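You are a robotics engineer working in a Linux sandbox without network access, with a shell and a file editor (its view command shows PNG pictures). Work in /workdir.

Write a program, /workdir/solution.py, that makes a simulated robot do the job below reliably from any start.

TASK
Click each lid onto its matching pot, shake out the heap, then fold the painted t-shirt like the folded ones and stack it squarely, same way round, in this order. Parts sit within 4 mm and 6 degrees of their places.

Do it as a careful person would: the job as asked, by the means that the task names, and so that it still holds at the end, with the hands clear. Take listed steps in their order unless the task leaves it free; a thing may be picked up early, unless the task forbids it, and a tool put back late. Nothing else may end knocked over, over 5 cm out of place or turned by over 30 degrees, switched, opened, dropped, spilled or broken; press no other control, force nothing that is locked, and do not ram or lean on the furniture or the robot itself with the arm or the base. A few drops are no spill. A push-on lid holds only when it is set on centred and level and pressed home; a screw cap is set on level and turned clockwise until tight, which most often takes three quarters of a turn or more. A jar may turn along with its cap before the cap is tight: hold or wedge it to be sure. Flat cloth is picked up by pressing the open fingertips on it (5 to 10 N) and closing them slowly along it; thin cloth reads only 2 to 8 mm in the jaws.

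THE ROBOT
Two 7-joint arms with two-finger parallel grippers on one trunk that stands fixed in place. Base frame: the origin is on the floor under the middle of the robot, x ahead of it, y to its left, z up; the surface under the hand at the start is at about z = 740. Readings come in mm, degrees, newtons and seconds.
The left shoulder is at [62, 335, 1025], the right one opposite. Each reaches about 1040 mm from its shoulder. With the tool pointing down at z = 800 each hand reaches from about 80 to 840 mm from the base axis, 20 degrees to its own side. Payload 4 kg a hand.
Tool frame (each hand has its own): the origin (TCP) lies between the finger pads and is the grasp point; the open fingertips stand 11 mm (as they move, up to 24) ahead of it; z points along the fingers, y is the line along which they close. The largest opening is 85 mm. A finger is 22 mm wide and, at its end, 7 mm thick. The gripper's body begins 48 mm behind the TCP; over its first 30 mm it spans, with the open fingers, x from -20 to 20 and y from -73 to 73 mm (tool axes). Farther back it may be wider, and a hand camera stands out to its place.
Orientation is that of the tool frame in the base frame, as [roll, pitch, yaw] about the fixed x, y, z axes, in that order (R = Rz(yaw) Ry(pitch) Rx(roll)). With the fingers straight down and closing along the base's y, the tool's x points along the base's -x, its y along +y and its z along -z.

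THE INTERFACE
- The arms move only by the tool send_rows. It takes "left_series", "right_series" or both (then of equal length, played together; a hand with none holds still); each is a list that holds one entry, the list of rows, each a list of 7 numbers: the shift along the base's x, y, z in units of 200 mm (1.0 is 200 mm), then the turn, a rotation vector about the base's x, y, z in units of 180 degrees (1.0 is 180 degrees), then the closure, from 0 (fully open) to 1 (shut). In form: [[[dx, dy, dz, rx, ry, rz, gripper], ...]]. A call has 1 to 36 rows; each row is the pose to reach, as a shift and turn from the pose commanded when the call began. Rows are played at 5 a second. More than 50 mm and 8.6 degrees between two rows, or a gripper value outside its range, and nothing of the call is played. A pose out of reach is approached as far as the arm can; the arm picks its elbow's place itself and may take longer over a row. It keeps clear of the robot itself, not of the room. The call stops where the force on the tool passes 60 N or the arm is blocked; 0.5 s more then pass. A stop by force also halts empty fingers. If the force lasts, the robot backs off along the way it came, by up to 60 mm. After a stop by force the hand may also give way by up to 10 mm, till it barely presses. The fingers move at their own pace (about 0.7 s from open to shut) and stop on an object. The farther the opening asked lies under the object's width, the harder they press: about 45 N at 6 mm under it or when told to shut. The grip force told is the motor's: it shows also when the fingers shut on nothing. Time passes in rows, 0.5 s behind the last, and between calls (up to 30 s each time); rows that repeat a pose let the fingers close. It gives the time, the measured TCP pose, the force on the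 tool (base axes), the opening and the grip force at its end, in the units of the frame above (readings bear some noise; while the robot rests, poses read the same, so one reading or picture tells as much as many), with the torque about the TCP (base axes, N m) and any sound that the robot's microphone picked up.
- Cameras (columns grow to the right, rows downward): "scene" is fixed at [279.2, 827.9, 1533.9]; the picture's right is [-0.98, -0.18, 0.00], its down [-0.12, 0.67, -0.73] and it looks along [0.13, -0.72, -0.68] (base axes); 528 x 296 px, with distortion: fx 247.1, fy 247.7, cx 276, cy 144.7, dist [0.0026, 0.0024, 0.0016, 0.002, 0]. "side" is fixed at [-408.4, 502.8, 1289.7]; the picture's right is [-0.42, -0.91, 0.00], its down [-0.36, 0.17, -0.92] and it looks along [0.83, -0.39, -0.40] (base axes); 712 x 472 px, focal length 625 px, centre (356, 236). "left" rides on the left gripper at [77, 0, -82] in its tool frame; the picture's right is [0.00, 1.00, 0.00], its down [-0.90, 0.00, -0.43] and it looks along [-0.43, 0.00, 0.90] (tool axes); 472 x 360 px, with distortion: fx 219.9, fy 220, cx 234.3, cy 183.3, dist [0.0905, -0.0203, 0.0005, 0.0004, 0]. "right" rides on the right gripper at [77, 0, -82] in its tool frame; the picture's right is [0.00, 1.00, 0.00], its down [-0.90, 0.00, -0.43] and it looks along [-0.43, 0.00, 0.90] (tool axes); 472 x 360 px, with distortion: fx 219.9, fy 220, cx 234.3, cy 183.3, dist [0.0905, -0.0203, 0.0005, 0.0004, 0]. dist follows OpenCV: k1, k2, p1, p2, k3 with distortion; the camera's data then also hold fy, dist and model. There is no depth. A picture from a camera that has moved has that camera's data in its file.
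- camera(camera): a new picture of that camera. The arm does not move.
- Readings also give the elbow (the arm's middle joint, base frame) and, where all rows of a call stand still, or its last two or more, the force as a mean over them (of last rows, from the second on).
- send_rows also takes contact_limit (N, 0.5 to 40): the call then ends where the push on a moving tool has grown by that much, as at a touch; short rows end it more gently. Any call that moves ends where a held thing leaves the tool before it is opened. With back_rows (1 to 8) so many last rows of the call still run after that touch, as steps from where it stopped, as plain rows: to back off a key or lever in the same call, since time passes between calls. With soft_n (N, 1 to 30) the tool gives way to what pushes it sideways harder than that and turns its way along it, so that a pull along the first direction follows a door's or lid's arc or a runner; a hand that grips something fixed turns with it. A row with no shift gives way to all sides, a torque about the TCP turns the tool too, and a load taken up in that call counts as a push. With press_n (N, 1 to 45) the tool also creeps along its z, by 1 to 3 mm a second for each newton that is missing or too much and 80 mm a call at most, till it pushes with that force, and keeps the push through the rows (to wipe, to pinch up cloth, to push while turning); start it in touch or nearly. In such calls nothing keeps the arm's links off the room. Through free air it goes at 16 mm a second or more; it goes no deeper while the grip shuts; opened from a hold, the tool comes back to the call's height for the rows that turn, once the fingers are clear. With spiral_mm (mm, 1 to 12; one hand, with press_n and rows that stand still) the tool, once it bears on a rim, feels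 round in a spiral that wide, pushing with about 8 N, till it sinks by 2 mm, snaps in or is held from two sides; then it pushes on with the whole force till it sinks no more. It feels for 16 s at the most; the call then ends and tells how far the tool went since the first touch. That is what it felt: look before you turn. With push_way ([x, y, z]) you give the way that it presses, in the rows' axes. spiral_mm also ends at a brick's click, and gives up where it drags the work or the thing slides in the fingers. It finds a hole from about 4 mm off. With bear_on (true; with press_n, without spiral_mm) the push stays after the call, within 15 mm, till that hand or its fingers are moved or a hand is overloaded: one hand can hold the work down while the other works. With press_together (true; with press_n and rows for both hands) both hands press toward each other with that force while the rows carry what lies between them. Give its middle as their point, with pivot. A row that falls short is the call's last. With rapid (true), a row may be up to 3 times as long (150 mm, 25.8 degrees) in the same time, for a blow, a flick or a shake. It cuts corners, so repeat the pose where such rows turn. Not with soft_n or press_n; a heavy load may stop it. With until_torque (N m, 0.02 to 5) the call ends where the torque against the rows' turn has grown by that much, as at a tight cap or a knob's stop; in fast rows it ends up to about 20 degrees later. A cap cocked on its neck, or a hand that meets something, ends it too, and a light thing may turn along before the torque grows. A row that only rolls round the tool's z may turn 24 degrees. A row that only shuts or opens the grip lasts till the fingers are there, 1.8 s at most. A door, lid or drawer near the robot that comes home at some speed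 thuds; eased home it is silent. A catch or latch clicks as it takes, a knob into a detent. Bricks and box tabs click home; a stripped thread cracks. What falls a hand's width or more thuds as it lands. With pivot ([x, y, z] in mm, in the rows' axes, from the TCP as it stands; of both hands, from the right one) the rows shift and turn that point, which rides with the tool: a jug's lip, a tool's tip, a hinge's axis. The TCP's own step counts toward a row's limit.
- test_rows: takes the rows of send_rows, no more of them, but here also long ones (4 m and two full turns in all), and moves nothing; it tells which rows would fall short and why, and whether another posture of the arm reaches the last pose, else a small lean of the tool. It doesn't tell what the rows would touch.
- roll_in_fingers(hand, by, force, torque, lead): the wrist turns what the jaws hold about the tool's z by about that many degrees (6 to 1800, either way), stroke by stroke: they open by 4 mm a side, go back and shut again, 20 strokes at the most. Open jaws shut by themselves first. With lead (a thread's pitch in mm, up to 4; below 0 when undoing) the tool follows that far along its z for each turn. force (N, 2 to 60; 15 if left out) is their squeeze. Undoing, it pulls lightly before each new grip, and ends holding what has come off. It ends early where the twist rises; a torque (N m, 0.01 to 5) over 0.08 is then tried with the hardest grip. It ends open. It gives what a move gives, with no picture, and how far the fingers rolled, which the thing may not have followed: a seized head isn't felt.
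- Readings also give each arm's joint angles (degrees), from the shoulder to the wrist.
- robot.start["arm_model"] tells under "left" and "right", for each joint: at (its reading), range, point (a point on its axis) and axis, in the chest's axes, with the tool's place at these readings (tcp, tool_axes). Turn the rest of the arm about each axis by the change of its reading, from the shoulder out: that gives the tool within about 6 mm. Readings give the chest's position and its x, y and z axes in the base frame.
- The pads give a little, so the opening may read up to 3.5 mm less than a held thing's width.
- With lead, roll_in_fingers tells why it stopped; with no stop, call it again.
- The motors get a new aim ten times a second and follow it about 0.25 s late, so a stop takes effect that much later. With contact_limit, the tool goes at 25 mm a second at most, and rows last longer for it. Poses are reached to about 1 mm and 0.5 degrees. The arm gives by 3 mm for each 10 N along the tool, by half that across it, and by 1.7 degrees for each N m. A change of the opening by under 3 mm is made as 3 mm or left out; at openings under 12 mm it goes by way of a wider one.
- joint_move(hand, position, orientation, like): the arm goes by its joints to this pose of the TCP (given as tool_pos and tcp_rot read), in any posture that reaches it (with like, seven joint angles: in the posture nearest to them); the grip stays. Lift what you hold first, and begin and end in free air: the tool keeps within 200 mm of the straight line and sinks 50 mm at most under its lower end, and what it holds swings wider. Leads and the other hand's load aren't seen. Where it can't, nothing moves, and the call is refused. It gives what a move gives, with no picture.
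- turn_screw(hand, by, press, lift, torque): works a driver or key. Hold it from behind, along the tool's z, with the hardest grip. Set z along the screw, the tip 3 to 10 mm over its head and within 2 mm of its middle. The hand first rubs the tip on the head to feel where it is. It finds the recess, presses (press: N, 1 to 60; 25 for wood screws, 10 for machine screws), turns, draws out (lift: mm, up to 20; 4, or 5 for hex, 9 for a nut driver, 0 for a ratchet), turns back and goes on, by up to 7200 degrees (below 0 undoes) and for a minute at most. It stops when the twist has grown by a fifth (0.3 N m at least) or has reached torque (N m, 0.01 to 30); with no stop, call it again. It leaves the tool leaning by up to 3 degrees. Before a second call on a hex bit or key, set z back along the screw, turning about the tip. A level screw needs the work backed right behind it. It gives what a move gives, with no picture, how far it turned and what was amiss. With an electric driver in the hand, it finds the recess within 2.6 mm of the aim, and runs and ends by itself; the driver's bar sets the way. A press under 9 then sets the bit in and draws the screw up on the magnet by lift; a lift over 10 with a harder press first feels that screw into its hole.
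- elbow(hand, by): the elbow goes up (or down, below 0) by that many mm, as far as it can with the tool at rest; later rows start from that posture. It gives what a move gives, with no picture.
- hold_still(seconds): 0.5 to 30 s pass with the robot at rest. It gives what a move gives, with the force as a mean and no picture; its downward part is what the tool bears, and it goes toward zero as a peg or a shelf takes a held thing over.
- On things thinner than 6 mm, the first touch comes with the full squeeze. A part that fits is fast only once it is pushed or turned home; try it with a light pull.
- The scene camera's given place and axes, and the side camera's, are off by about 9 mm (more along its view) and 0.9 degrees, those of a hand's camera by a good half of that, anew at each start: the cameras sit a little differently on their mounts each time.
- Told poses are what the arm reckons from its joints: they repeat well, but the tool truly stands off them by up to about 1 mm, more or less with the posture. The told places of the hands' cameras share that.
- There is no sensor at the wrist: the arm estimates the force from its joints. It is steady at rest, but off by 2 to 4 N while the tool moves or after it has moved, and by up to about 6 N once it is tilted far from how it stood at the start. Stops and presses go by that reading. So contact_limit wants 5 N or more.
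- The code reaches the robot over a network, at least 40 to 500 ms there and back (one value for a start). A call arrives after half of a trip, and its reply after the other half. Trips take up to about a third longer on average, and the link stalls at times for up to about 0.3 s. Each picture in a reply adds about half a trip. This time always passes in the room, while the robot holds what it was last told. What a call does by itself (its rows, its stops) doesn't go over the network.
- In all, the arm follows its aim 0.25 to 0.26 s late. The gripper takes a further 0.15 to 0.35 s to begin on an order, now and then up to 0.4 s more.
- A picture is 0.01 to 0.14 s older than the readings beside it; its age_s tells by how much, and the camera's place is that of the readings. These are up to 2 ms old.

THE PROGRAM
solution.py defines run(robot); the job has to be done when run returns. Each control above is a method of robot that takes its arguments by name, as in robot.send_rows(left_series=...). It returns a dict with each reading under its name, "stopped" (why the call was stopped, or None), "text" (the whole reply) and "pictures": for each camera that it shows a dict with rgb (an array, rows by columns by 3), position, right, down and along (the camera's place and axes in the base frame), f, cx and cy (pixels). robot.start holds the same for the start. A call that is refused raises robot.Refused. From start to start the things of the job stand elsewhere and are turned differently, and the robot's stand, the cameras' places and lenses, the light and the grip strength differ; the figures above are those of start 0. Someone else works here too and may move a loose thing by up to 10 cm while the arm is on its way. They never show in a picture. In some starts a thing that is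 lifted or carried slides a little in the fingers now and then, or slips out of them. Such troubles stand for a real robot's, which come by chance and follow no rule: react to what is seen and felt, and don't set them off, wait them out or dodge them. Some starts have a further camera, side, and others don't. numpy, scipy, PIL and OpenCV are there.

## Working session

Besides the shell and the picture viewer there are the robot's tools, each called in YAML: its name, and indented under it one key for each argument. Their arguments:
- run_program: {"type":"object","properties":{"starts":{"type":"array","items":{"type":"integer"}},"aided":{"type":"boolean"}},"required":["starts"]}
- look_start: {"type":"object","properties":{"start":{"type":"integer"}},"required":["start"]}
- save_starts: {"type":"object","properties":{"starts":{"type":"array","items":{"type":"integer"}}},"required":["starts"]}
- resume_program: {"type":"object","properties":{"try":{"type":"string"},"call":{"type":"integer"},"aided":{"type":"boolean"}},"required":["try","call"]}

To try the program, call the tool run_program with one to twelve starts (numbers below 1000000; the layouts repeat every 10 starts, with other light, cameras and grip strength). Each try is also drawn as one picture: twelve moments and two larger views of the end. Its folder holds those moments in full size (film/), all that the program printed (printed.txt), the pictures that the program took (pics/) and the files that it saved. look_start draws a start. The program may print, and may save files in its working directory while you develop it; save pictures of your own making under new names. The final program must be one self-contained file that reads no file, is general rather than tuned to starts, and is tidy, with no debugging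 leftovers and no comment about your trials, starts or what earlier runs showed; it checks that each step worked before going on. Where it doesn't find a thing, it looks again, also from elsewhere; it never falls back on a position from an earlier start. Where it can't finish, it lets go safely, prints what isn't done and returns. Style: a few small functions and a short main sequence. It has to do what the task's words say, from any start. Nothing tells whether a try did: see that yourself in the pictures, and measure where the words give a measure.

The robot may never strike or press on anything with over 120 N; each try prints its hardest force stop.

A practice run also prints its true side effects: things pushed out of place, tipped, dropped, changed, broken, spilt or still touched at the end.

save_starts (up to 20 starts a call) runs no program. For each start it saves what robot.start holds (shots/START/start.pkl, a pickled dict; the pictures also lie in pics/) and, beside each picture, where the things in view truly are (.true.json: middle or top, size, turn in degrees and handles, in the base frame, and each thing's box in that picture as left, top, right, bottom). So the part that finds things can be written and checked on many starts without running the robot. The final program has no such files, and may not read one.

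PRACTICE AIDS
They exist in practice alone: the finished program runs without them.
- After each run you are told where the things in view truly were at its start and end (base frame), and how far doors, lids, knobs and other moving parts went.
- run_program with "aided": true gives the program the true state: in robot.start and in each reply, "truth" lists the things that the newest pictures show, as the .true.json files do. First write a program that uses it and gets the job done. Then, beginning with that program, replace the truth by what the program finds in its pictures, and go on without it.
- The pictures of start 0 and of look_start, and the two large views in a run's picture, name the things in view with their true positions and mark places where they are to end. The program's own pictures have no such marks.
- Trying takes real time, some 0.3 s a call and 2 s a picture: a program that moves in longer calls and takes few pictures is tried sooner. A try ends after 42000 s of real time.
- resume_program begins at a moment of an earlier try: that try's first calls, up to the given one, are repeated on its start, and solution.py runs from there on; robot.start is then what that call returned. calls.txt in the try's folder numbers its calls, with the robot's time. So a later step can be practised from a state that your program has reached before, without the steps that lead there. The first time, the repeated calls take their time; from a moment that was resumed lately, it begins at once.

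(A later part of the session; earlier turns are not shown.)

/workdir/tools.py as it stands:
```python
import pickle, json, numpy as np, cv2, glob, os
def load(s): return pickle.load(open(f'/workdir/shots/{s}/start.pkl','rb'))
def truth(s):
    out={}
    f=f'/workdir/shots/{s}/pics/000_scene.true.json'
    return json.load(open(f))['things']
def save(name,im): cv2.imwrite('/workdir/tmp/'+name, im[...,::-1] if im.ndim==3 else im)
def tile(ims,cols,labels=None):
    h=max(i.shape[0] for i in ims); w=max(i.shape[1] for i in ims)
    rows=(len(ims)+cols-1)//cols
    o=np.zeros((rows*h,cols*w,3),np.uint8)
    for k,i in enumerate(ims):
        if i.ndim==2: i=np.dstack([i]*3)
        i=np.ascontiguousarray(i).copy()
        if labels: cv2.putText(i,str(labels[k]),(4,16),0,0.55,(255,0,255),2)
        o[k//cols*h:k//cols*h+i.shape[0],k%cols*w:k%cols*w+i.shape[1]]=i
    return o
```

View /workdir/tmp/scenes.png

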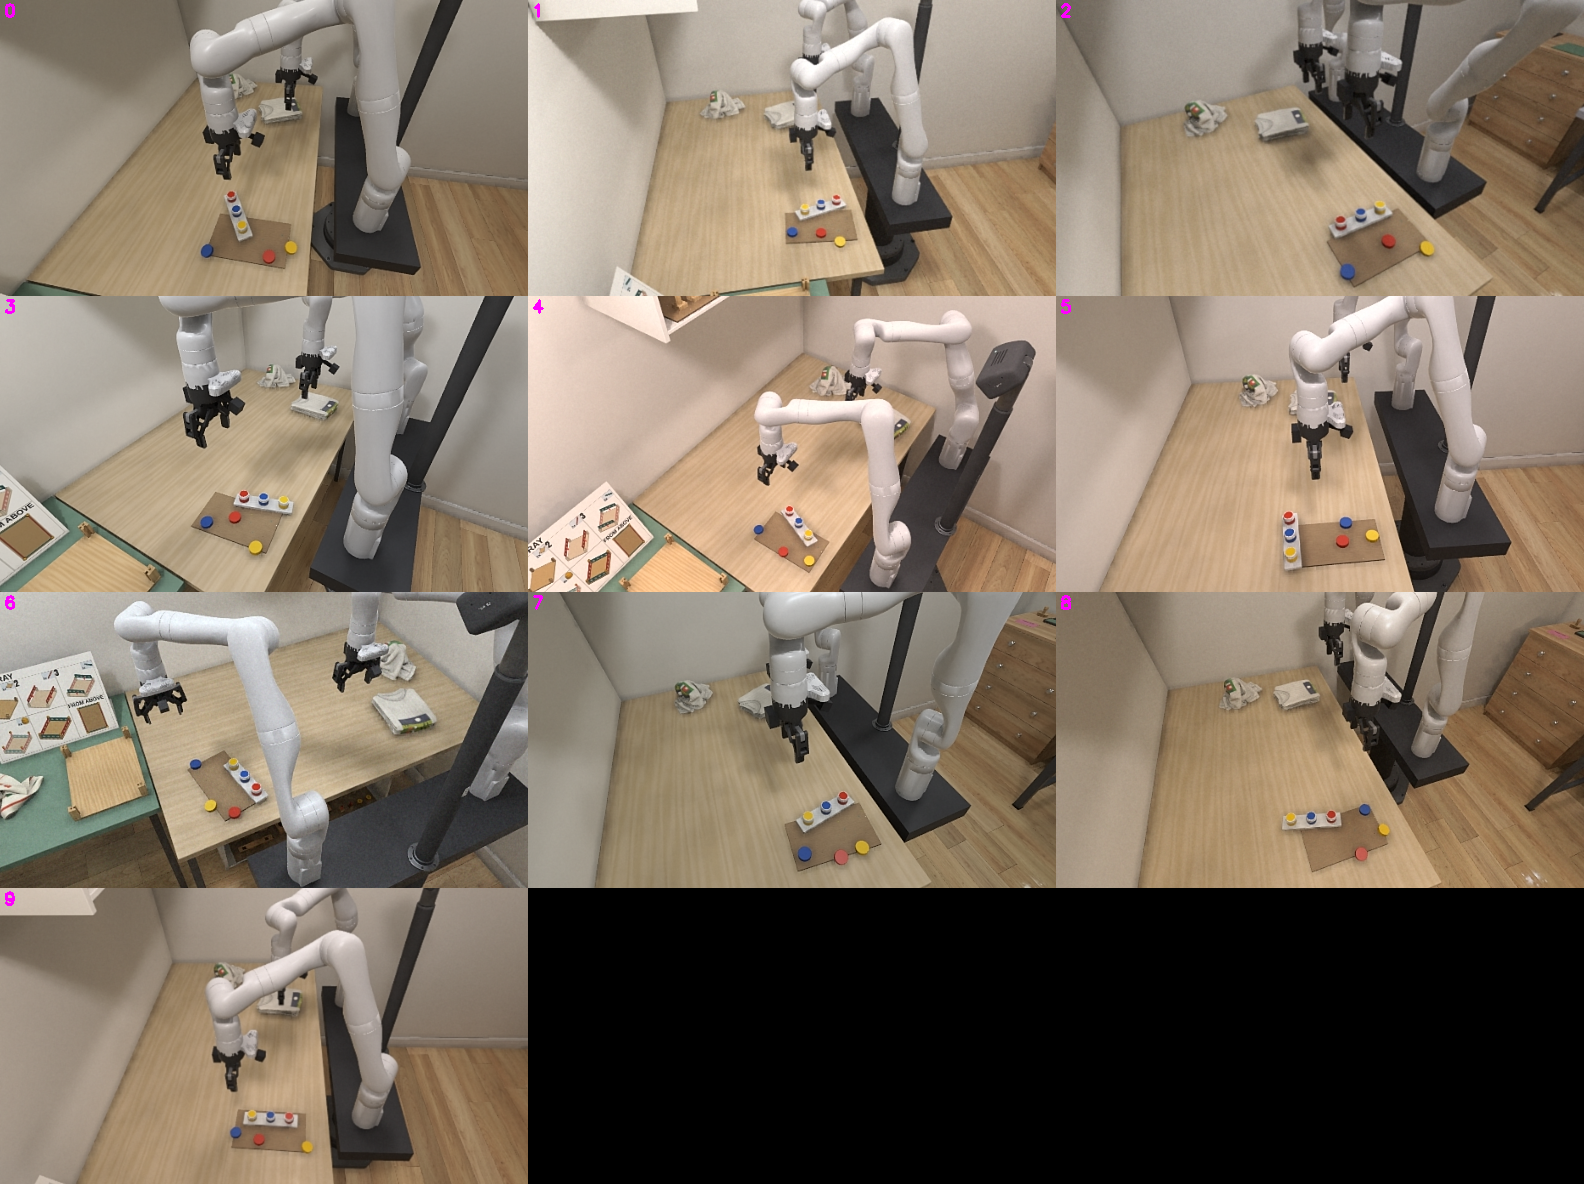

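View /workdir/tmp/sides.png

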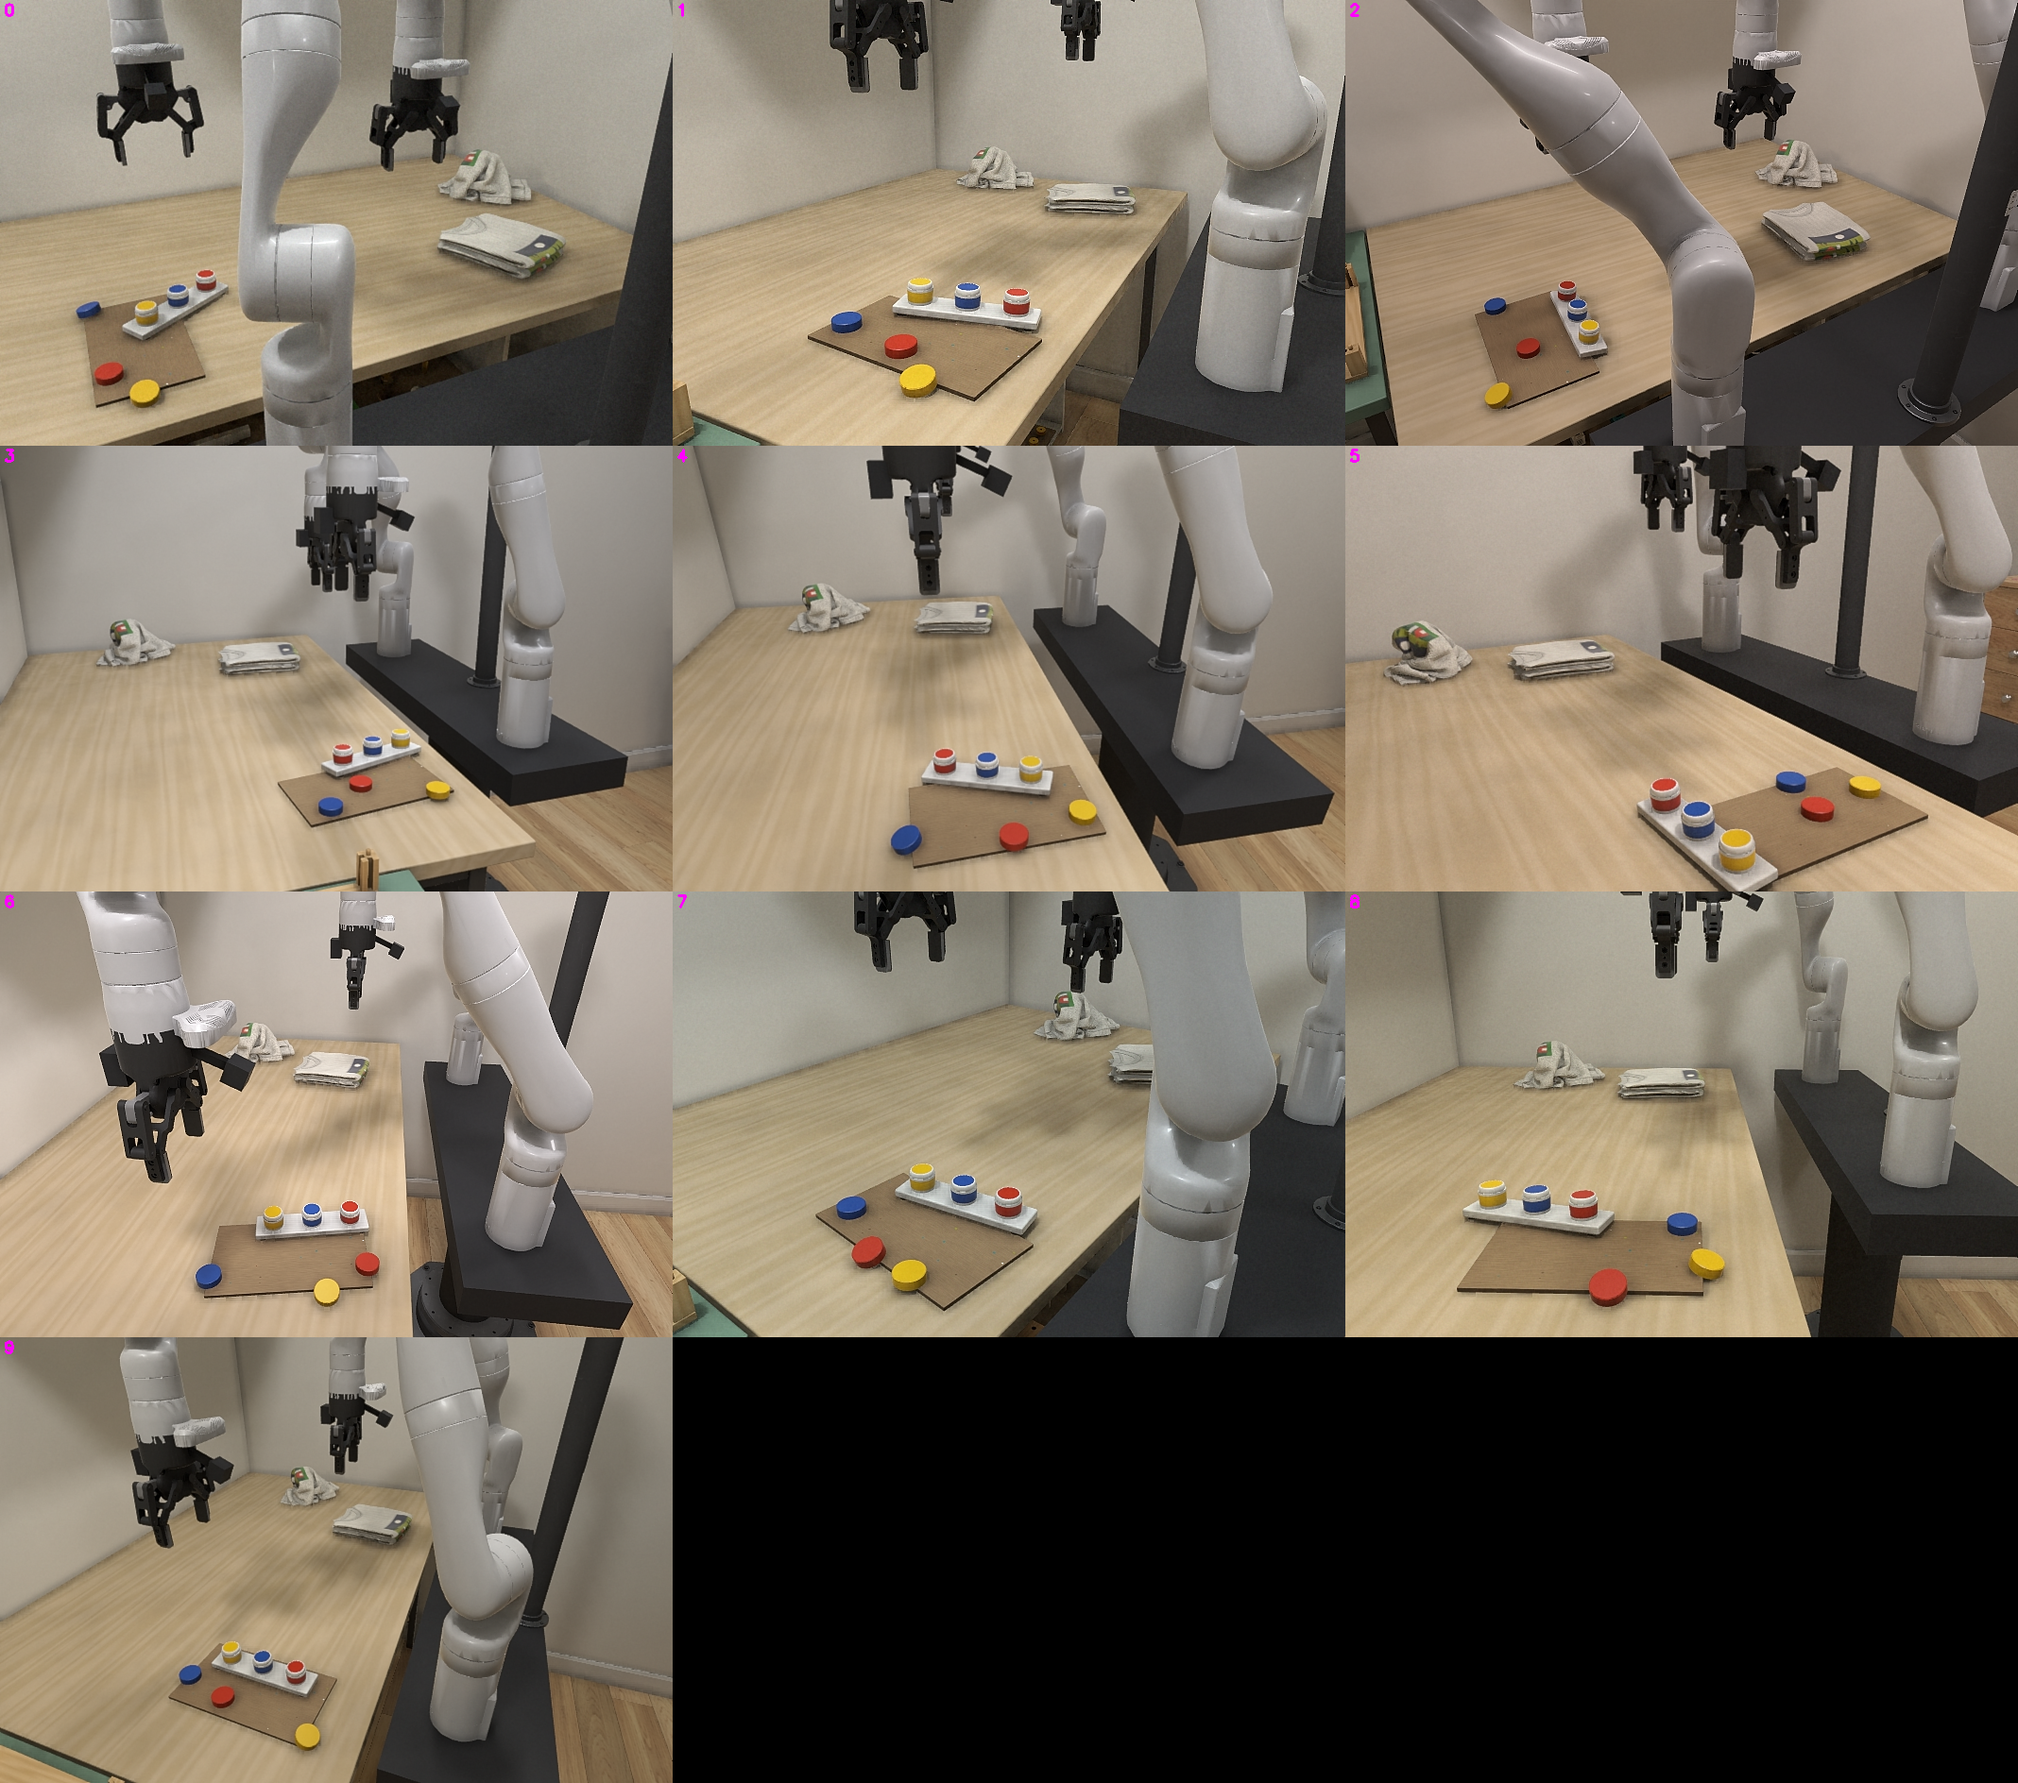

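look_start:
  start: 6

```text
t: 0.0
left_tool_pos: [537.8, 551.3, 1034.2]
left_tcp_rot: [-180.0, 0.0, -180.0]
left_force: [0.0, 0.0, 0.0]
left_moment: [0.0, 0.0, 0.0]
left_finger_gap: 85.0
left_gripper_force: 0.0
left_joint angles: [-0.3, 35.4, 47.7, 68.3, -25.4, 86.6, -136.2]
left_elbow: [307.1, 338.9, 1365.1]
right_tool_pos: [375.8, -0.1, 1068.9]
right_tcp_rot: [180.0, -0.1, 179.8]
right_force: [0.0, 0.0, 0.0]
right_moment: [0.0, 0.0, 0.0]
right_finger_gap: 85.0
right_gripper_force: 0.1
right_joint angles: [46.5, 20.2, 0.6, 77.3, -0.3, 82.5, 134.0]
right_elbow: [163.9, -227.9, 1419.9]
chest position: [0.1, -0.0, 1024.9]
chest axes: [[1.0, 0.0, 0.0], [0.0, 1.0, 0.0], [0.0, 0.0, 1.0]]
pictures: runs/002_start6/pics/000_scene.png, runs/002_start6/pics/000_right.png, runs/002_start6/pics/000_left.png, runs/002_start6/pics/000_side.png
```

```bash
cd /workdir; cat > base.py <<'E'
import numpy as np, cv2, pickle, time
from scipy.spatial.transform import Rotation as Rot
TABLE=740.0
def down(yaw=0.0, lean=None):
    """Tool pointing down; yaw 0 closes along base y with the camera on the robot's side."""
    r=Rot.from_euler('z',yaw,degrees=True)*Rot.from_euler('y',180,degrees=True)
    return r if lean is None else Rot.from_rotvec(lean,degrees=True)*r
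class Arms:
    def __init__(s,robot):
        s.robot=robot; s.last=robot.start; s.pos={}; s.rot={}; s.grip={}
        for h in ('left','right'):
            s.sync(h); s.grip[h]=0.0 if s.last[h+'_finger_gap']>80 else (1.0 if s.last[h+'_gripper_force']>5 else 1-s.last[h+'_finger_gap']/85)
    def sync(s,h):
        s.pos[h]=np.array(s.last[h+'_tool_pos'],float); s.rot[h]=Rot.from_euler('xyz',s.last[h+'_tcp_rot'],degrees=True)
    def play(s,paths,**kw):
        n=max(len(p) for p in paths.values())
        paths={h:list(p)+[p[-1]]*(n-len(p)) for h,p in paths.items()}
        for i in range(0,n,36):
            a={}
            for h,p in paths.items():
                a[h+'_series']=[[[*((np.asarray(q)-s.pos[h])/200).tolist(),*((r*s.rot[h].inv()).as_rotvec()/np.pi).tolist(),float(g)] for q,r,g in p[i:i+36]]]
            t=time.time()
            s.last=s.robot.send_rows(**a,**kw)
            for h,p in paths.items():
                q,r,g=p[i:i+36][-1]; s.grip[h]=g
                if s.last['stopped'] or 'press_n' in kw or 'soft_n' in kw: s.sync(h)
                else: s.pos[h],s.rot[h]=np.array(q,float),r
            if s.last['stopped']: print('stopped:',s.last['stopped']); break
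        return s.last
    def move(s,step=45,turn=8,hold=0,kw={},**goals):
        n=1; G={}
        for h,g in goals.items():
            g=list(g)+[None]*(3-len(g))
            p=s.pos[h] if g[0] is None else np.array(g[0],float); r=s.rot[h] if g[1] is None else g[1]; c=s.grip[h] if g[2] is None else g[2]
            v=(r*s.rot[h].inv()).as_rotvec(); G[h]=(p,v,c)
            n=max(n,int(np.ceil(np.linalg.norm(p-s.pos[h])/step)),int(np.ceil(np.degrees(np.linalg.norm(v))/turn)))
        ts=[(i+1)/n for i in range(n)]+[1.0]*hold
        return s.play({h:[(s.pos[h]+t*(p-s.pos[h]),Rot.from_rotvec(v*t)*s.rot[h],c) for t in ts] for h,(p,v,c) in G.items()},**kw)
    def shot(s,cam):
        s.last=s.robot.camera(camera=cam); return s.last['pictures'][cam]
E
cat > e1.py <<'E'
def run(robot):
    A=Arms(robot)
    t=time.time()
    r=A.move(left=([450,430,950],down(0,[0,25,0])),right=([480,-260,950],down(0,[0,25,0])),hold=1)
    print(time.time()-t, r.keys(), r['pictures'].keys()); print(r['text'])
    t=time.time()
    A.shot('left');print(A.last['text']);A.shot('right');A.shot('scene')
    print(time.time()-t)
    r=A.move(left=([430,400,850],down(0,[0,10,0])),right=([480,-260,860],down(0,[0,25,0])),hold=1)
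    A.shot('left');A.shot('right')
    r=A.move(left=([600,150,1200],down(0,[0,25,0])),right=([600,-400,1200],down(0,[0,25,0])),hold=1)
    A.shot('left');A.shot('right');A.shot('scene')
    r=A.move(right=([740,-450,950],down(0,[0,10,0])),hold=1)
    A.shot('right')
    print(A.last['text'])
E
cat base.py e1.py > solution.py
```

```text
(no output)
```

run_program:
  starts: [0]
  aided: true

```text
start 0: the program ran to its end; ended at 11 s after 13 calls; force stops 0; side effects: none; picture: runs/003_start0/film.png
truly, at the start (base frame, mm): fabric paint set middle [512.0, 388.0, 765.0], turned 33.0 degrees; red pot lid middle [371.0, 515.0, 752.0], turned -156.0 degrees; blue pot lid middle [571.0, 530.0, 751.0], turned 100.0 degrees; yellow pot lid middle [307.0, 474.0, 750.0], turned 94.0 degrees; painted t-shirt middle [763.0, -448.0, 772.0], its own corners (two of the hem, then the upper outer ends) [[749.0, -369.0, 741.0], [766.0, -440.0, 741.0], [670.0, -508.0, 741.0], [833.0, -384.0, 741.0]], the middle of its top edge [750.0, -533.0, 745.0], 21% lying open; paint set board middle [447.0, 464.0, 743.0], turned -90.0 degrees; folded t-shirt middle [467.0, -260.0, 771.0], turned -69.0 degrees; folded t-shirt middle [473.0, -257.0, 750.0], turned -70.0 degrees
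truly, at the end (base frame, mm): fabric paint set middle [512.0, 388.0, 765.0], turned 33.0 degrees; red pot lid middle [371.0, 515.0, 752.0], turned -156.0 degrees; blue pot lid middle [571.0, 530.0, 751.0], turned 100.0 degrees; yellow pot lid middle [307.0, 474.0, 750.0], turned 94.0 degrees; painted t-shirt middle [763.0, -448.0, 772.0], its own corners (two of the hem, then the upper outer ends) [[749.0, -369.0, 741.0], [766.0, -440.0, 741.0], [670.0, -508.0, 741.0], [833.0, -384.0, 741.0]], the middle of its top edge [750.0, -533.0, 745.0], 21% lying open; folded t-shirt middle [467.0, -260.0, 771.0], turned -69.0 degrees; folded t-shirt middle [473.0, -257.0, 750.0], turned -70.0 degrees; paint set board middle [447.0, 464.0, 743.0], turned -90.0 degrees
1.6854381561279297 dict_keys(['stopped', 'text', 't', 'left_tool_pos', 'left_tcp_rot', 'left_force', 'left_moment', 'left_finger_gap', 'left_gripper_force', 'left_joint angles', 'left_elbow', 'right_tool_pos', 'right_tcp_rot', 'right_force', 'right_moment', 'right_finger_gap', 'right_gripper_force', 'right_joint angles', 'right_elbow', "left joints allow a turn about the tool's z of", "right joints allow a turn about the tool's z of", 'chest position', 'chest axes', 'truth', 'pictures']) dict_keys([])
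t: 2.2
left_tool_pos: [450.1, 429.2, 949.9]
left_tcp_rot: [-180.0, -25.0, 179.9]
left_force: [0.8, 0.3, 1.6]
left_moment: [-0.28, 0.04, 0.29]
left_finger_gap: 85.2
left_gripper_force: 0.0
left_joint angles: [14.9, 41.5, 46.9, 80.9, -16.8, 91.6, -147.2]
left_elbow: [335.0, 264.9, 1337.0]
right_tool_pos: [480.3, -260.6, 949.9]
right_tcp_rot: [-179.9, -25.0, -180.0]
right_force: [-0.7, -0.5, -0.8]
right_moment: [0.14, -0.04, 0.06]
right_finger_gap: 85.2
right_gripper_force: 0.0
right_joint angles: [3.6, 39.4, -6.5, 73.4, 0.2, 92.1, 170.5]
right_elbow: [325.8, -318.9, 1351.0]
left joints allow a turn about the tool's z of: [360.0, -60.0]
right joints allow a turn about the tool's z of: [360.0, -50.0]
chest position: [-0.0, -0.0, 1024.7]
chest axes: [[1.0, -0.0001, 0.0], [0.0001, 1.0, 0.0], [0.0, 0.0, 1.0]]
taken
1.4969267845153809
taken
```

```bash
cd /workdir; ls runs/003_start0 runs/003_start0/*/; cat runs/003_start0/calls.txt | cut -c1-200; python3 -c "
from tools import *
fs=sorted(glob.glob('runs/003_start0/pics/*.png'))[4:]
ims=[cv2.imread(f)[...,::-1] for f in fs if 'scene' not in f]
save('a.png',tile([cv2.resize(i,None,fx=1.4,fy=1.4,interpolation=cv2.INTER_CUBIC) for i in ims],3,[os.path.basename(f) for f in fs if 'scene' not in f]))"
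```

```text
runs/003_start0:
calls.txt
film
film.png
pics
printed.txt
solution.py

runs/003_start0/film/:
00_0s.png
01_0s.png
02_3s.png
03_3s.png
04_3s.png
05_8s.png
06_8s.png
07_8s.png
08_8s.png
09_8s.png
10_11s.png
11_11s.png

runs/003_start0/pics/:
000_left.json
000_left.png
000_right.json
000_right.png
000_scene.json
000_scene.png
000_side.json
000_side.png
002_left.json
002_left.png
003_right.json
003_right.png
004_scene.json
004_scene.png
006_left.json
006_left.png
007_right.json
007_right.png
009_left.json
009_left.png
010_right.json
010_right.png
012_scene.json
012_scene.png
014_right.json
014_right.png
1 2.2 s send_rows
2 2.5 s camera
3 2.8 s camera
4 3.1 s camera
5 4.7 s send_rows
6 4.9 s camera
7 5.2 s camera
8 7.6 s send_rows
9 7.8 s camera
10 8.1 s camera
11 8.4 s camera
12 10.8 s send_rows
13 11.1 s camera
```

View /workdir/tmp/a.png

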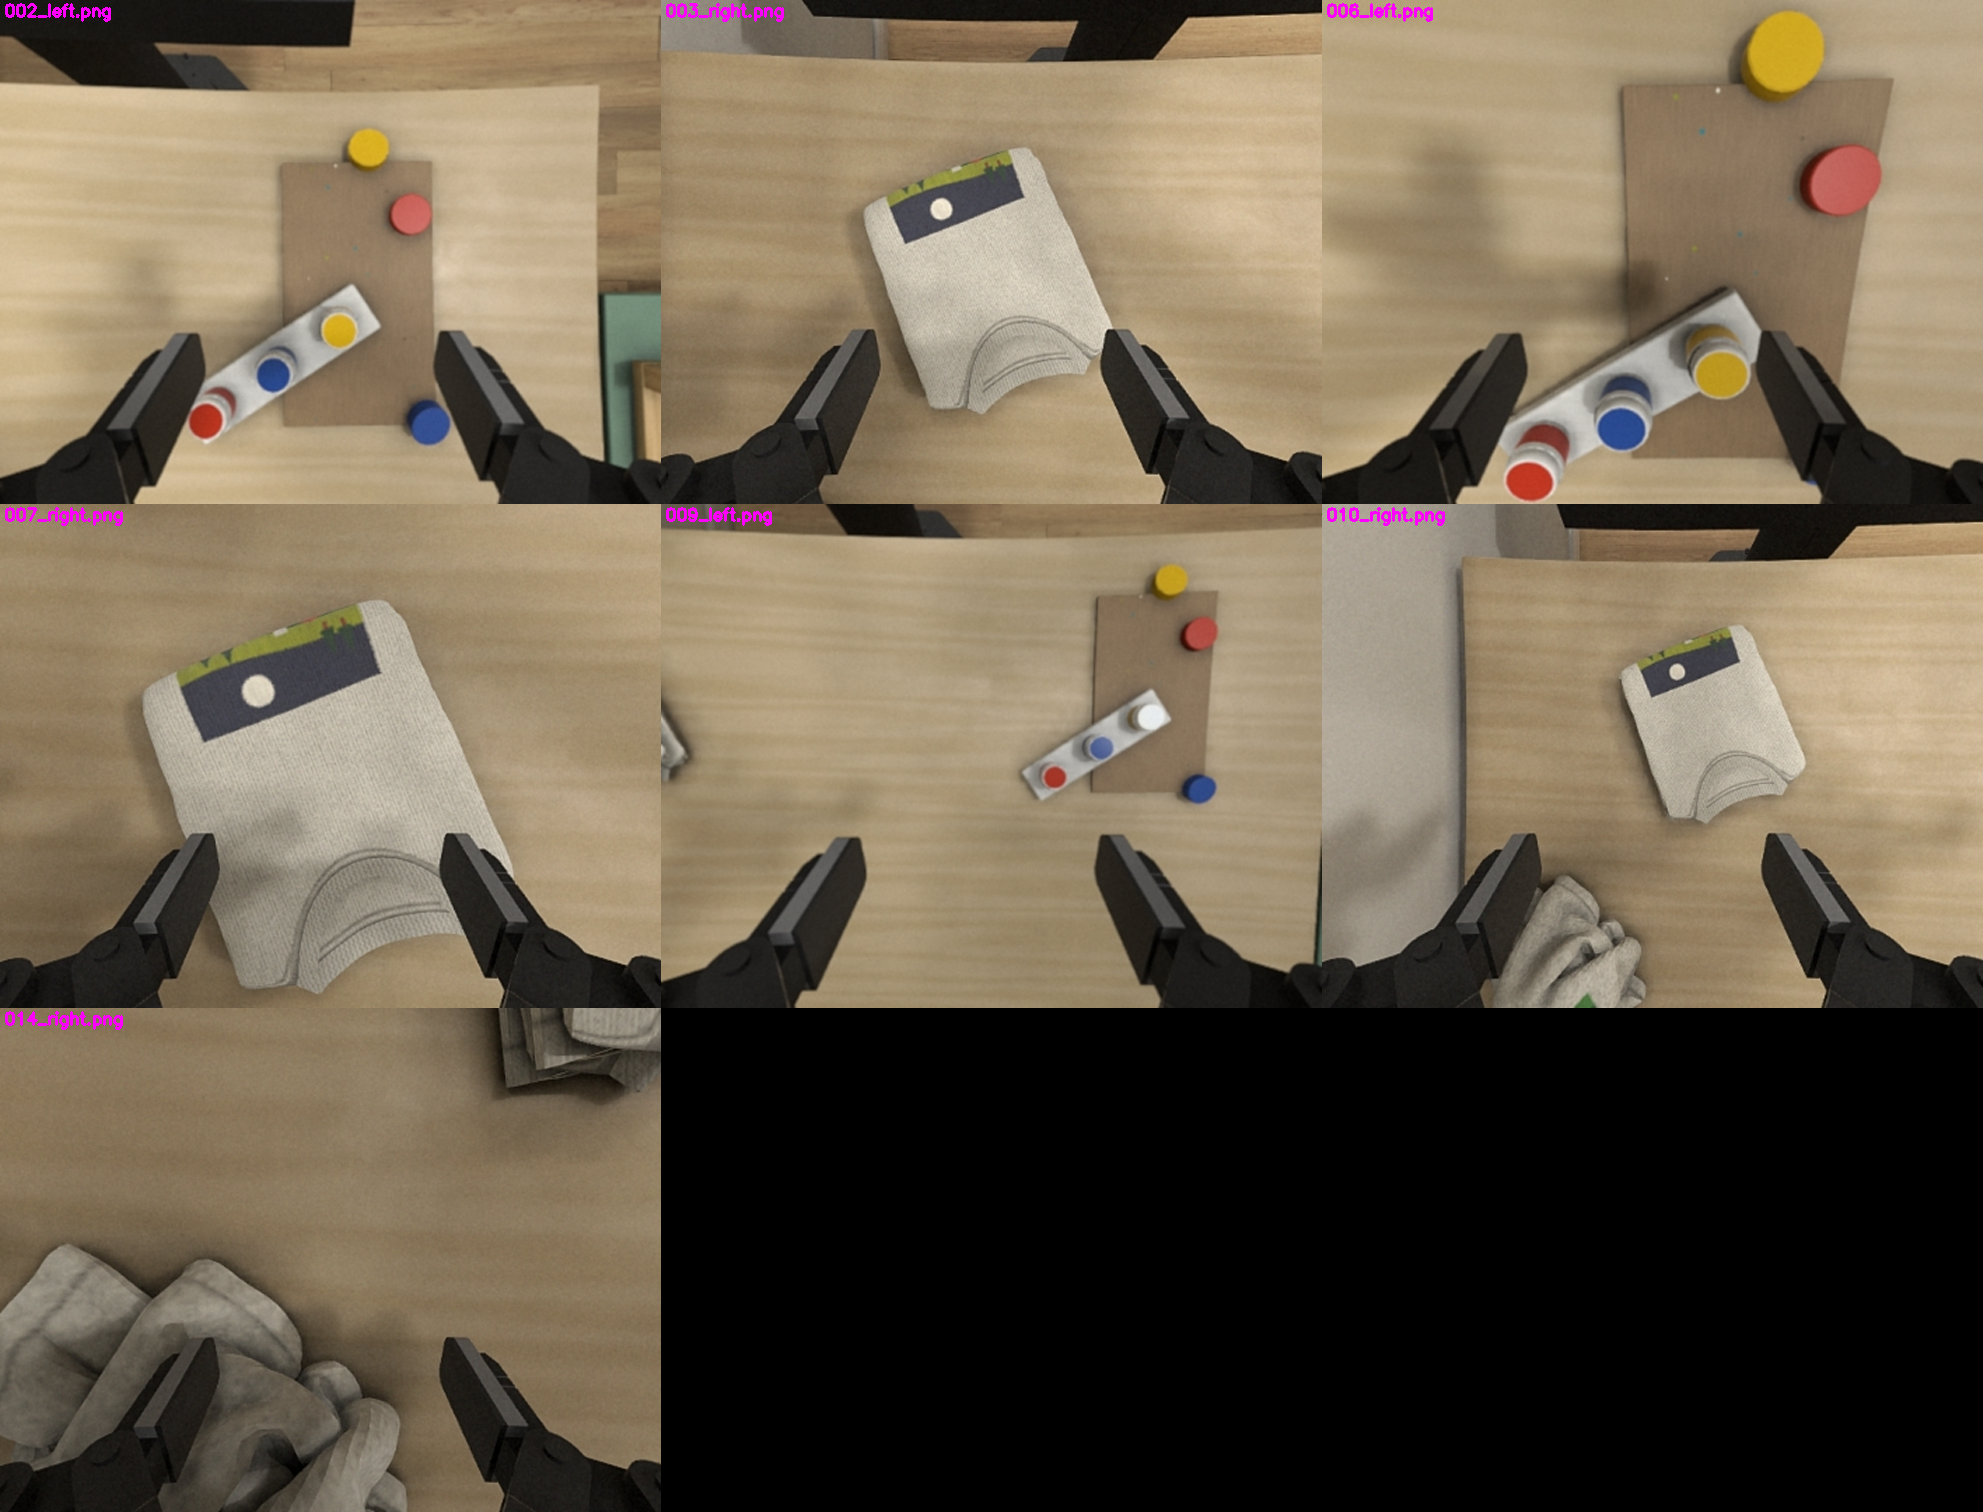

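View /workdir/runs/003_start0/film.png

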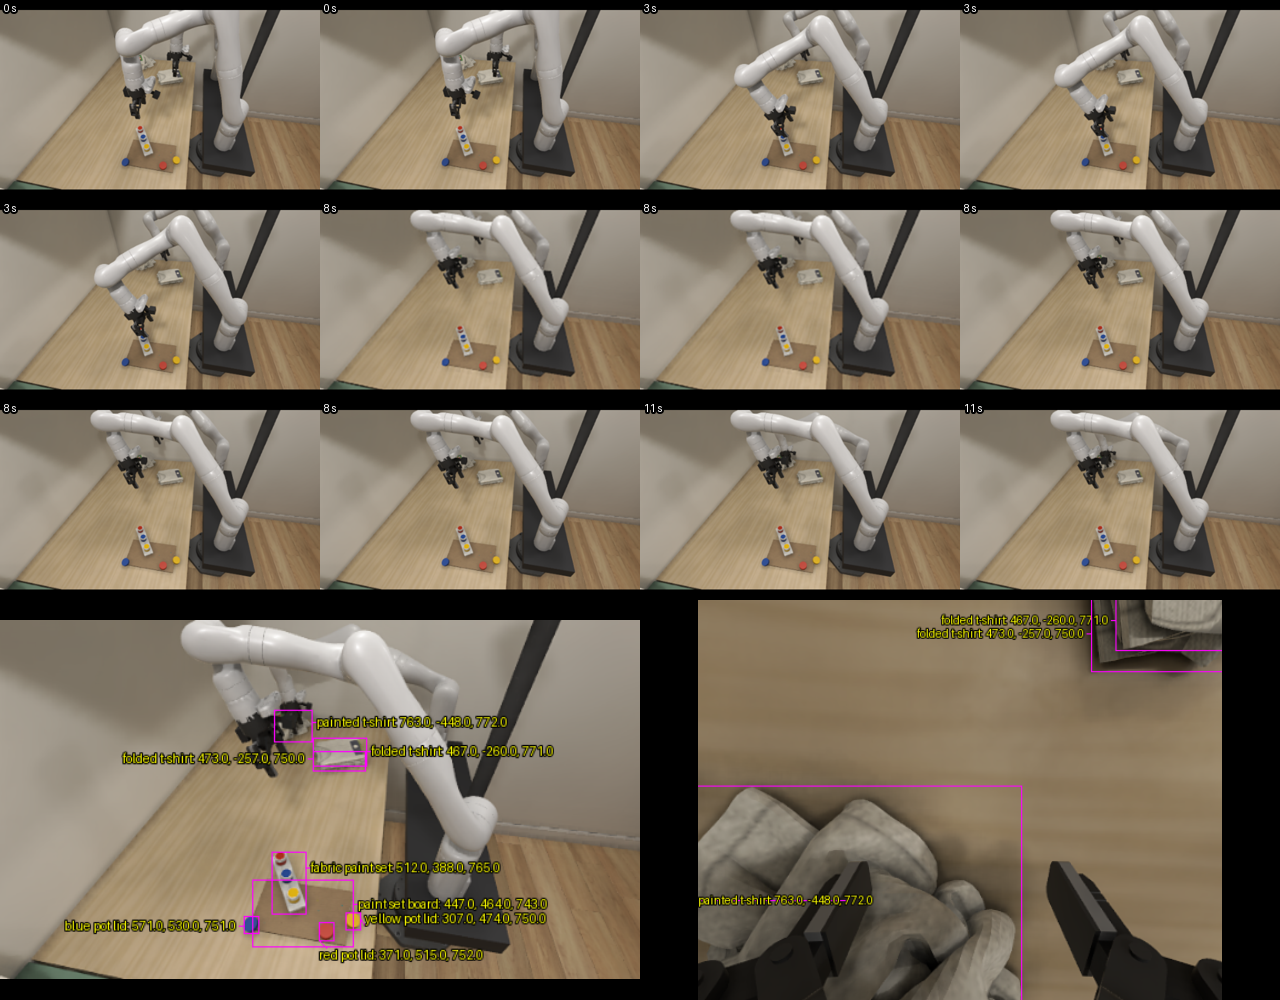

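```bash
cd /workdir; cat >> base.py <<'E'
def aim(z,x_hint):
    """Tool orientation with its z along z and its x (camera side) as near x_hint as can be."""
    z=np.array(z,float); z/=np.linalg.norm(z); x=np.array(x_hint,float); x-=z*(x@z); x/=np.linalg.norm(x)
    return Rot.from_matrix(np.column_stack([x,np.cross(z,x),z]))
CAM_POS=np.array([77,0,-82.]); CAM_TILT=Rot.from_euler('y',-25.5,degrees=True)
def cam_pose(eye,target,side):
    r=aim(np.array(target,float)-eye,side)*CAM_TILT.inv()
    return np.array(eye,float)-r.apply(CAM_POS), r
def shirt(r):
    for t in r.get('truth',[]):
        if t['name']=='painted t-shirt': return {k:v for k,v in t.items() if k not in('name','box')}
def brief(A,h):
    r=A.last; return (r['t'],r[h+'_tool_pos'],r[h+'_tcp_rot'],'F',r[h+'_force'],'gap',r[h+'_finger_gap'],r[h+'_gripper_force'],r[h+'_joint angles'])
E
cat > e1.py <<'E'
def run(robot):
    A=Arms(robot)
    R=down(-10,[0,-20,0])
    T=time.time()
    A.move(right=([700,-440,980],R),hold=1); print(brief(A,'right')); A.shot('right')
    A.move(right=([740,-448,880],R),hold=1); A.shot('right')
    A.move(right=([765,-452,810],R),step=20,hold=1); print(brief(A,'right'),time.time()-T)
    A.move(right=(None,None,1.0),hold=4); print(brief(A,'right'),time.time()-T);A.shot('right')
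    A.move(right=([740,-440,1100],down(-10,[0,-40,0])),step=30); print(brief(A,'right'),time.time()-T)
    A.shot('side')
    A.move(right=([680,-80,1330],aim([0.9,0.35,-0.4],[0,0,-1])),left=cam_pose([400,350,1100],[680,-80,1050],[0,0,-1]),hold=3); print(brief(A,'right'),brief(A,'left'),time.time()-T)
    A.shot('side');A.shot('scene');A.shot('left');A.shot('right');print(shirt(A.last))
E
cat base.py e1.py > solution.py
cat > show.py <<'E'
import sys
from tools import *
# usage: show.py rundir [filter] [scale] [cols] [from] [to]
d=sys.argv[1] if sys.argv[1]!='last' else sorted(glob.glob('runs/*'))[-1]
flt=sys.argv[2].split(',') if len(sys.argv)>2 else ['']
sc=float(sys.argv[3]) if len(sys.argv)>3 else 1
cols=int(sys.argv[4]) if len(sys.argv)>4 else 3
a=int(sys.argv[5]) if len(sys.argv)>5 else 1
b=int(sys.argv[6]) if len(sys.argv)>6 else 99999
fs=[f for f in sorted(glob.glob(d+'/pics/*.png'),key=lambda f:int(os.path.basename(f).split('_')[0])) if any(k in os.path.basename(f) for k in flt) and a<=int(os.path.basename(f).split('_')[0])<=b]
ims=[cv2.imread(f)[...,::-1] for f in fs]
W=int(472*sc)
ims=[cv2.resize(i,None,fx=W/i.shape[1],fy=W/i.shape[1],interpolation=cv2.INTER_AREA if W<i.shape[1] else cv2.INTER_CUBIC) for i in ims]
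save('a.png',tile(ims,cols,[os.path.basename(f)[:-4] for f in fs])); print(d,len(fs))
E
```

```text
(no output)
```

run_program:
  starts: [0]
  aided: true

```text
start 0: the program ran to its end; ended at 22 s after 14 calls; force stops 0; side effects: tee is still touched; picture: runs/004_start0/film.png
truly, at the start (base frame, mm): fabric paint set middle [512.0, 388.0, 765.0], turned 33.0 degrees; red pot lid middle [371.0, 515.0, 752.0], turned -156.0 degrees; blue pot lid middle [571.0, 530.0, 751.0], turned 100.0 degrees; yellow pot lid middle [307.0, 474.0, 750.0], turned 94.0 degrees; painted t-shirt middle [763.0, -448.0, 772.0], its own corners (two of the hem, then the upper outer ends) [[749.0, -369.0, 741.0], [766.0, -440.0, 741.0], [670.0, -508.0, 741.0], [833.0, -384.0, 741.0]], the middle of its top edge [750.0, -533.0, 745.0], 21% lying open; paint set board middle [447.0, 464.0, 743.0], turned -90.0 degrees; folded t-shirt middle [467.0, -260.0, 771.0], turned -69.0 degrees; folded t-shirt middle [473.0, -257.0, 750.0], turned -70.0 degrees
truly, at the end (base frame, mm): fabric paint set middle [512.0, 388.0, 765.0], turned 33.0 degrees; red pot lid middle [371.0, 515.0, 752.0], turned -156.0 degrees; blue pot lid middle [571.0, 530.0, 751.0], turned 100.0 degrees; yellow pot lid middle [307.0, 474.0, 750.0], turned 94.0 degrees; painted t-shirt middle [709.0, -57.0, 1249.0], its own corners (two of the hem, then the upper outer ends) [[693.0, -51.0, 1157.0], [704.0, -60.0, 1222.0], [738.0, -102.0, 1157.0], [696.0, 17.0, 1100.0]], the middle of its top edge [784.0, -42.0, 1187.0], 12% lying open; paint set board middle [447.0, 464.0, 743.0], turned -90.0 degrees
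(3.6, [700.4, -439.9, 980.0], [176.6, 19.8, 169.6], 'F', [-0.2, -1.0, 0.1], 'gap', 85.2, 0.0, [-25.7, 38.5, -26.6, 71.3, 17.2, 53.8, 169.6])
(7.5, [765.1, -452.3, 810.5], [176.6, 19.8, 169.7], 'F', [-0.2, -0.3, 0.1], 'gap', 85.2, 0.0, [-23.0, 57.7, -25.0, 66.4, 26.1, 40.8, 165.7]) 16.11782169342041
(14.0, [764.7, -452.3, 810.1], [176.6, 19.8, 169.6], 'F', [-0.7, -0.3, -0.1], 'gap', 7.5, 21.6, [-22.9, 57.7, -24.9, 66.5, 26.1, 40.7, 165.5]) 118.21389818191528
(17.1, [740.2, -440.1, 1100.1], [171.8, 39.1, 167.0], 'F', [-0.2, -0.1, 0.4], 'gap', 7.5, 20.3, [-35.7, 31.5, -39.8, 74.5, 22.9, 41.1, 165.4]) 179.01721048355103
(21.0, [679.6, -80.2, 1330.1], [179.9, 67.7, -158.8], 'F', [-1.0, -0.8, 1.1], 'gap', 7.2, 19.8, [-13.1, 13.8, -46.8, 78.3, 33.5, 26.8, 154.5]) (21.0, [460.3, 258.1, 1123.5], [-179.9, 59.0, 123.1], 'F', [0.5, 1.6, 1.1], 'gap', 85.2, 0.0, [17.8, 3.8, 52.1, 118.6, -65.0, 77.0, -61.7]) 252.49102640151978
{'centre': [708.0, -55.0, 1249.0], 'corners': [[681.0, 33.0, 1104.0], [644.0, -110.0, 1189.0], [782.0, -94.0, 1235.0], [771.0, -1.0, 1145.0]], 'top_z': 1377.0, 'own_corners': [[691.0, -47.0, 1157.0], [703.0, -59.0, 1222.0], [737.0, -97.0, 1155.0], [695.0, 27.0, 1102.0]], 'lies_open': 0.13, 'neck': [783.0, -40.0, 1187.0]}
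```

```bash
cd /workdir; python3 show.py last "" 1.3 3
```

```text
runs/004_start0 8
```

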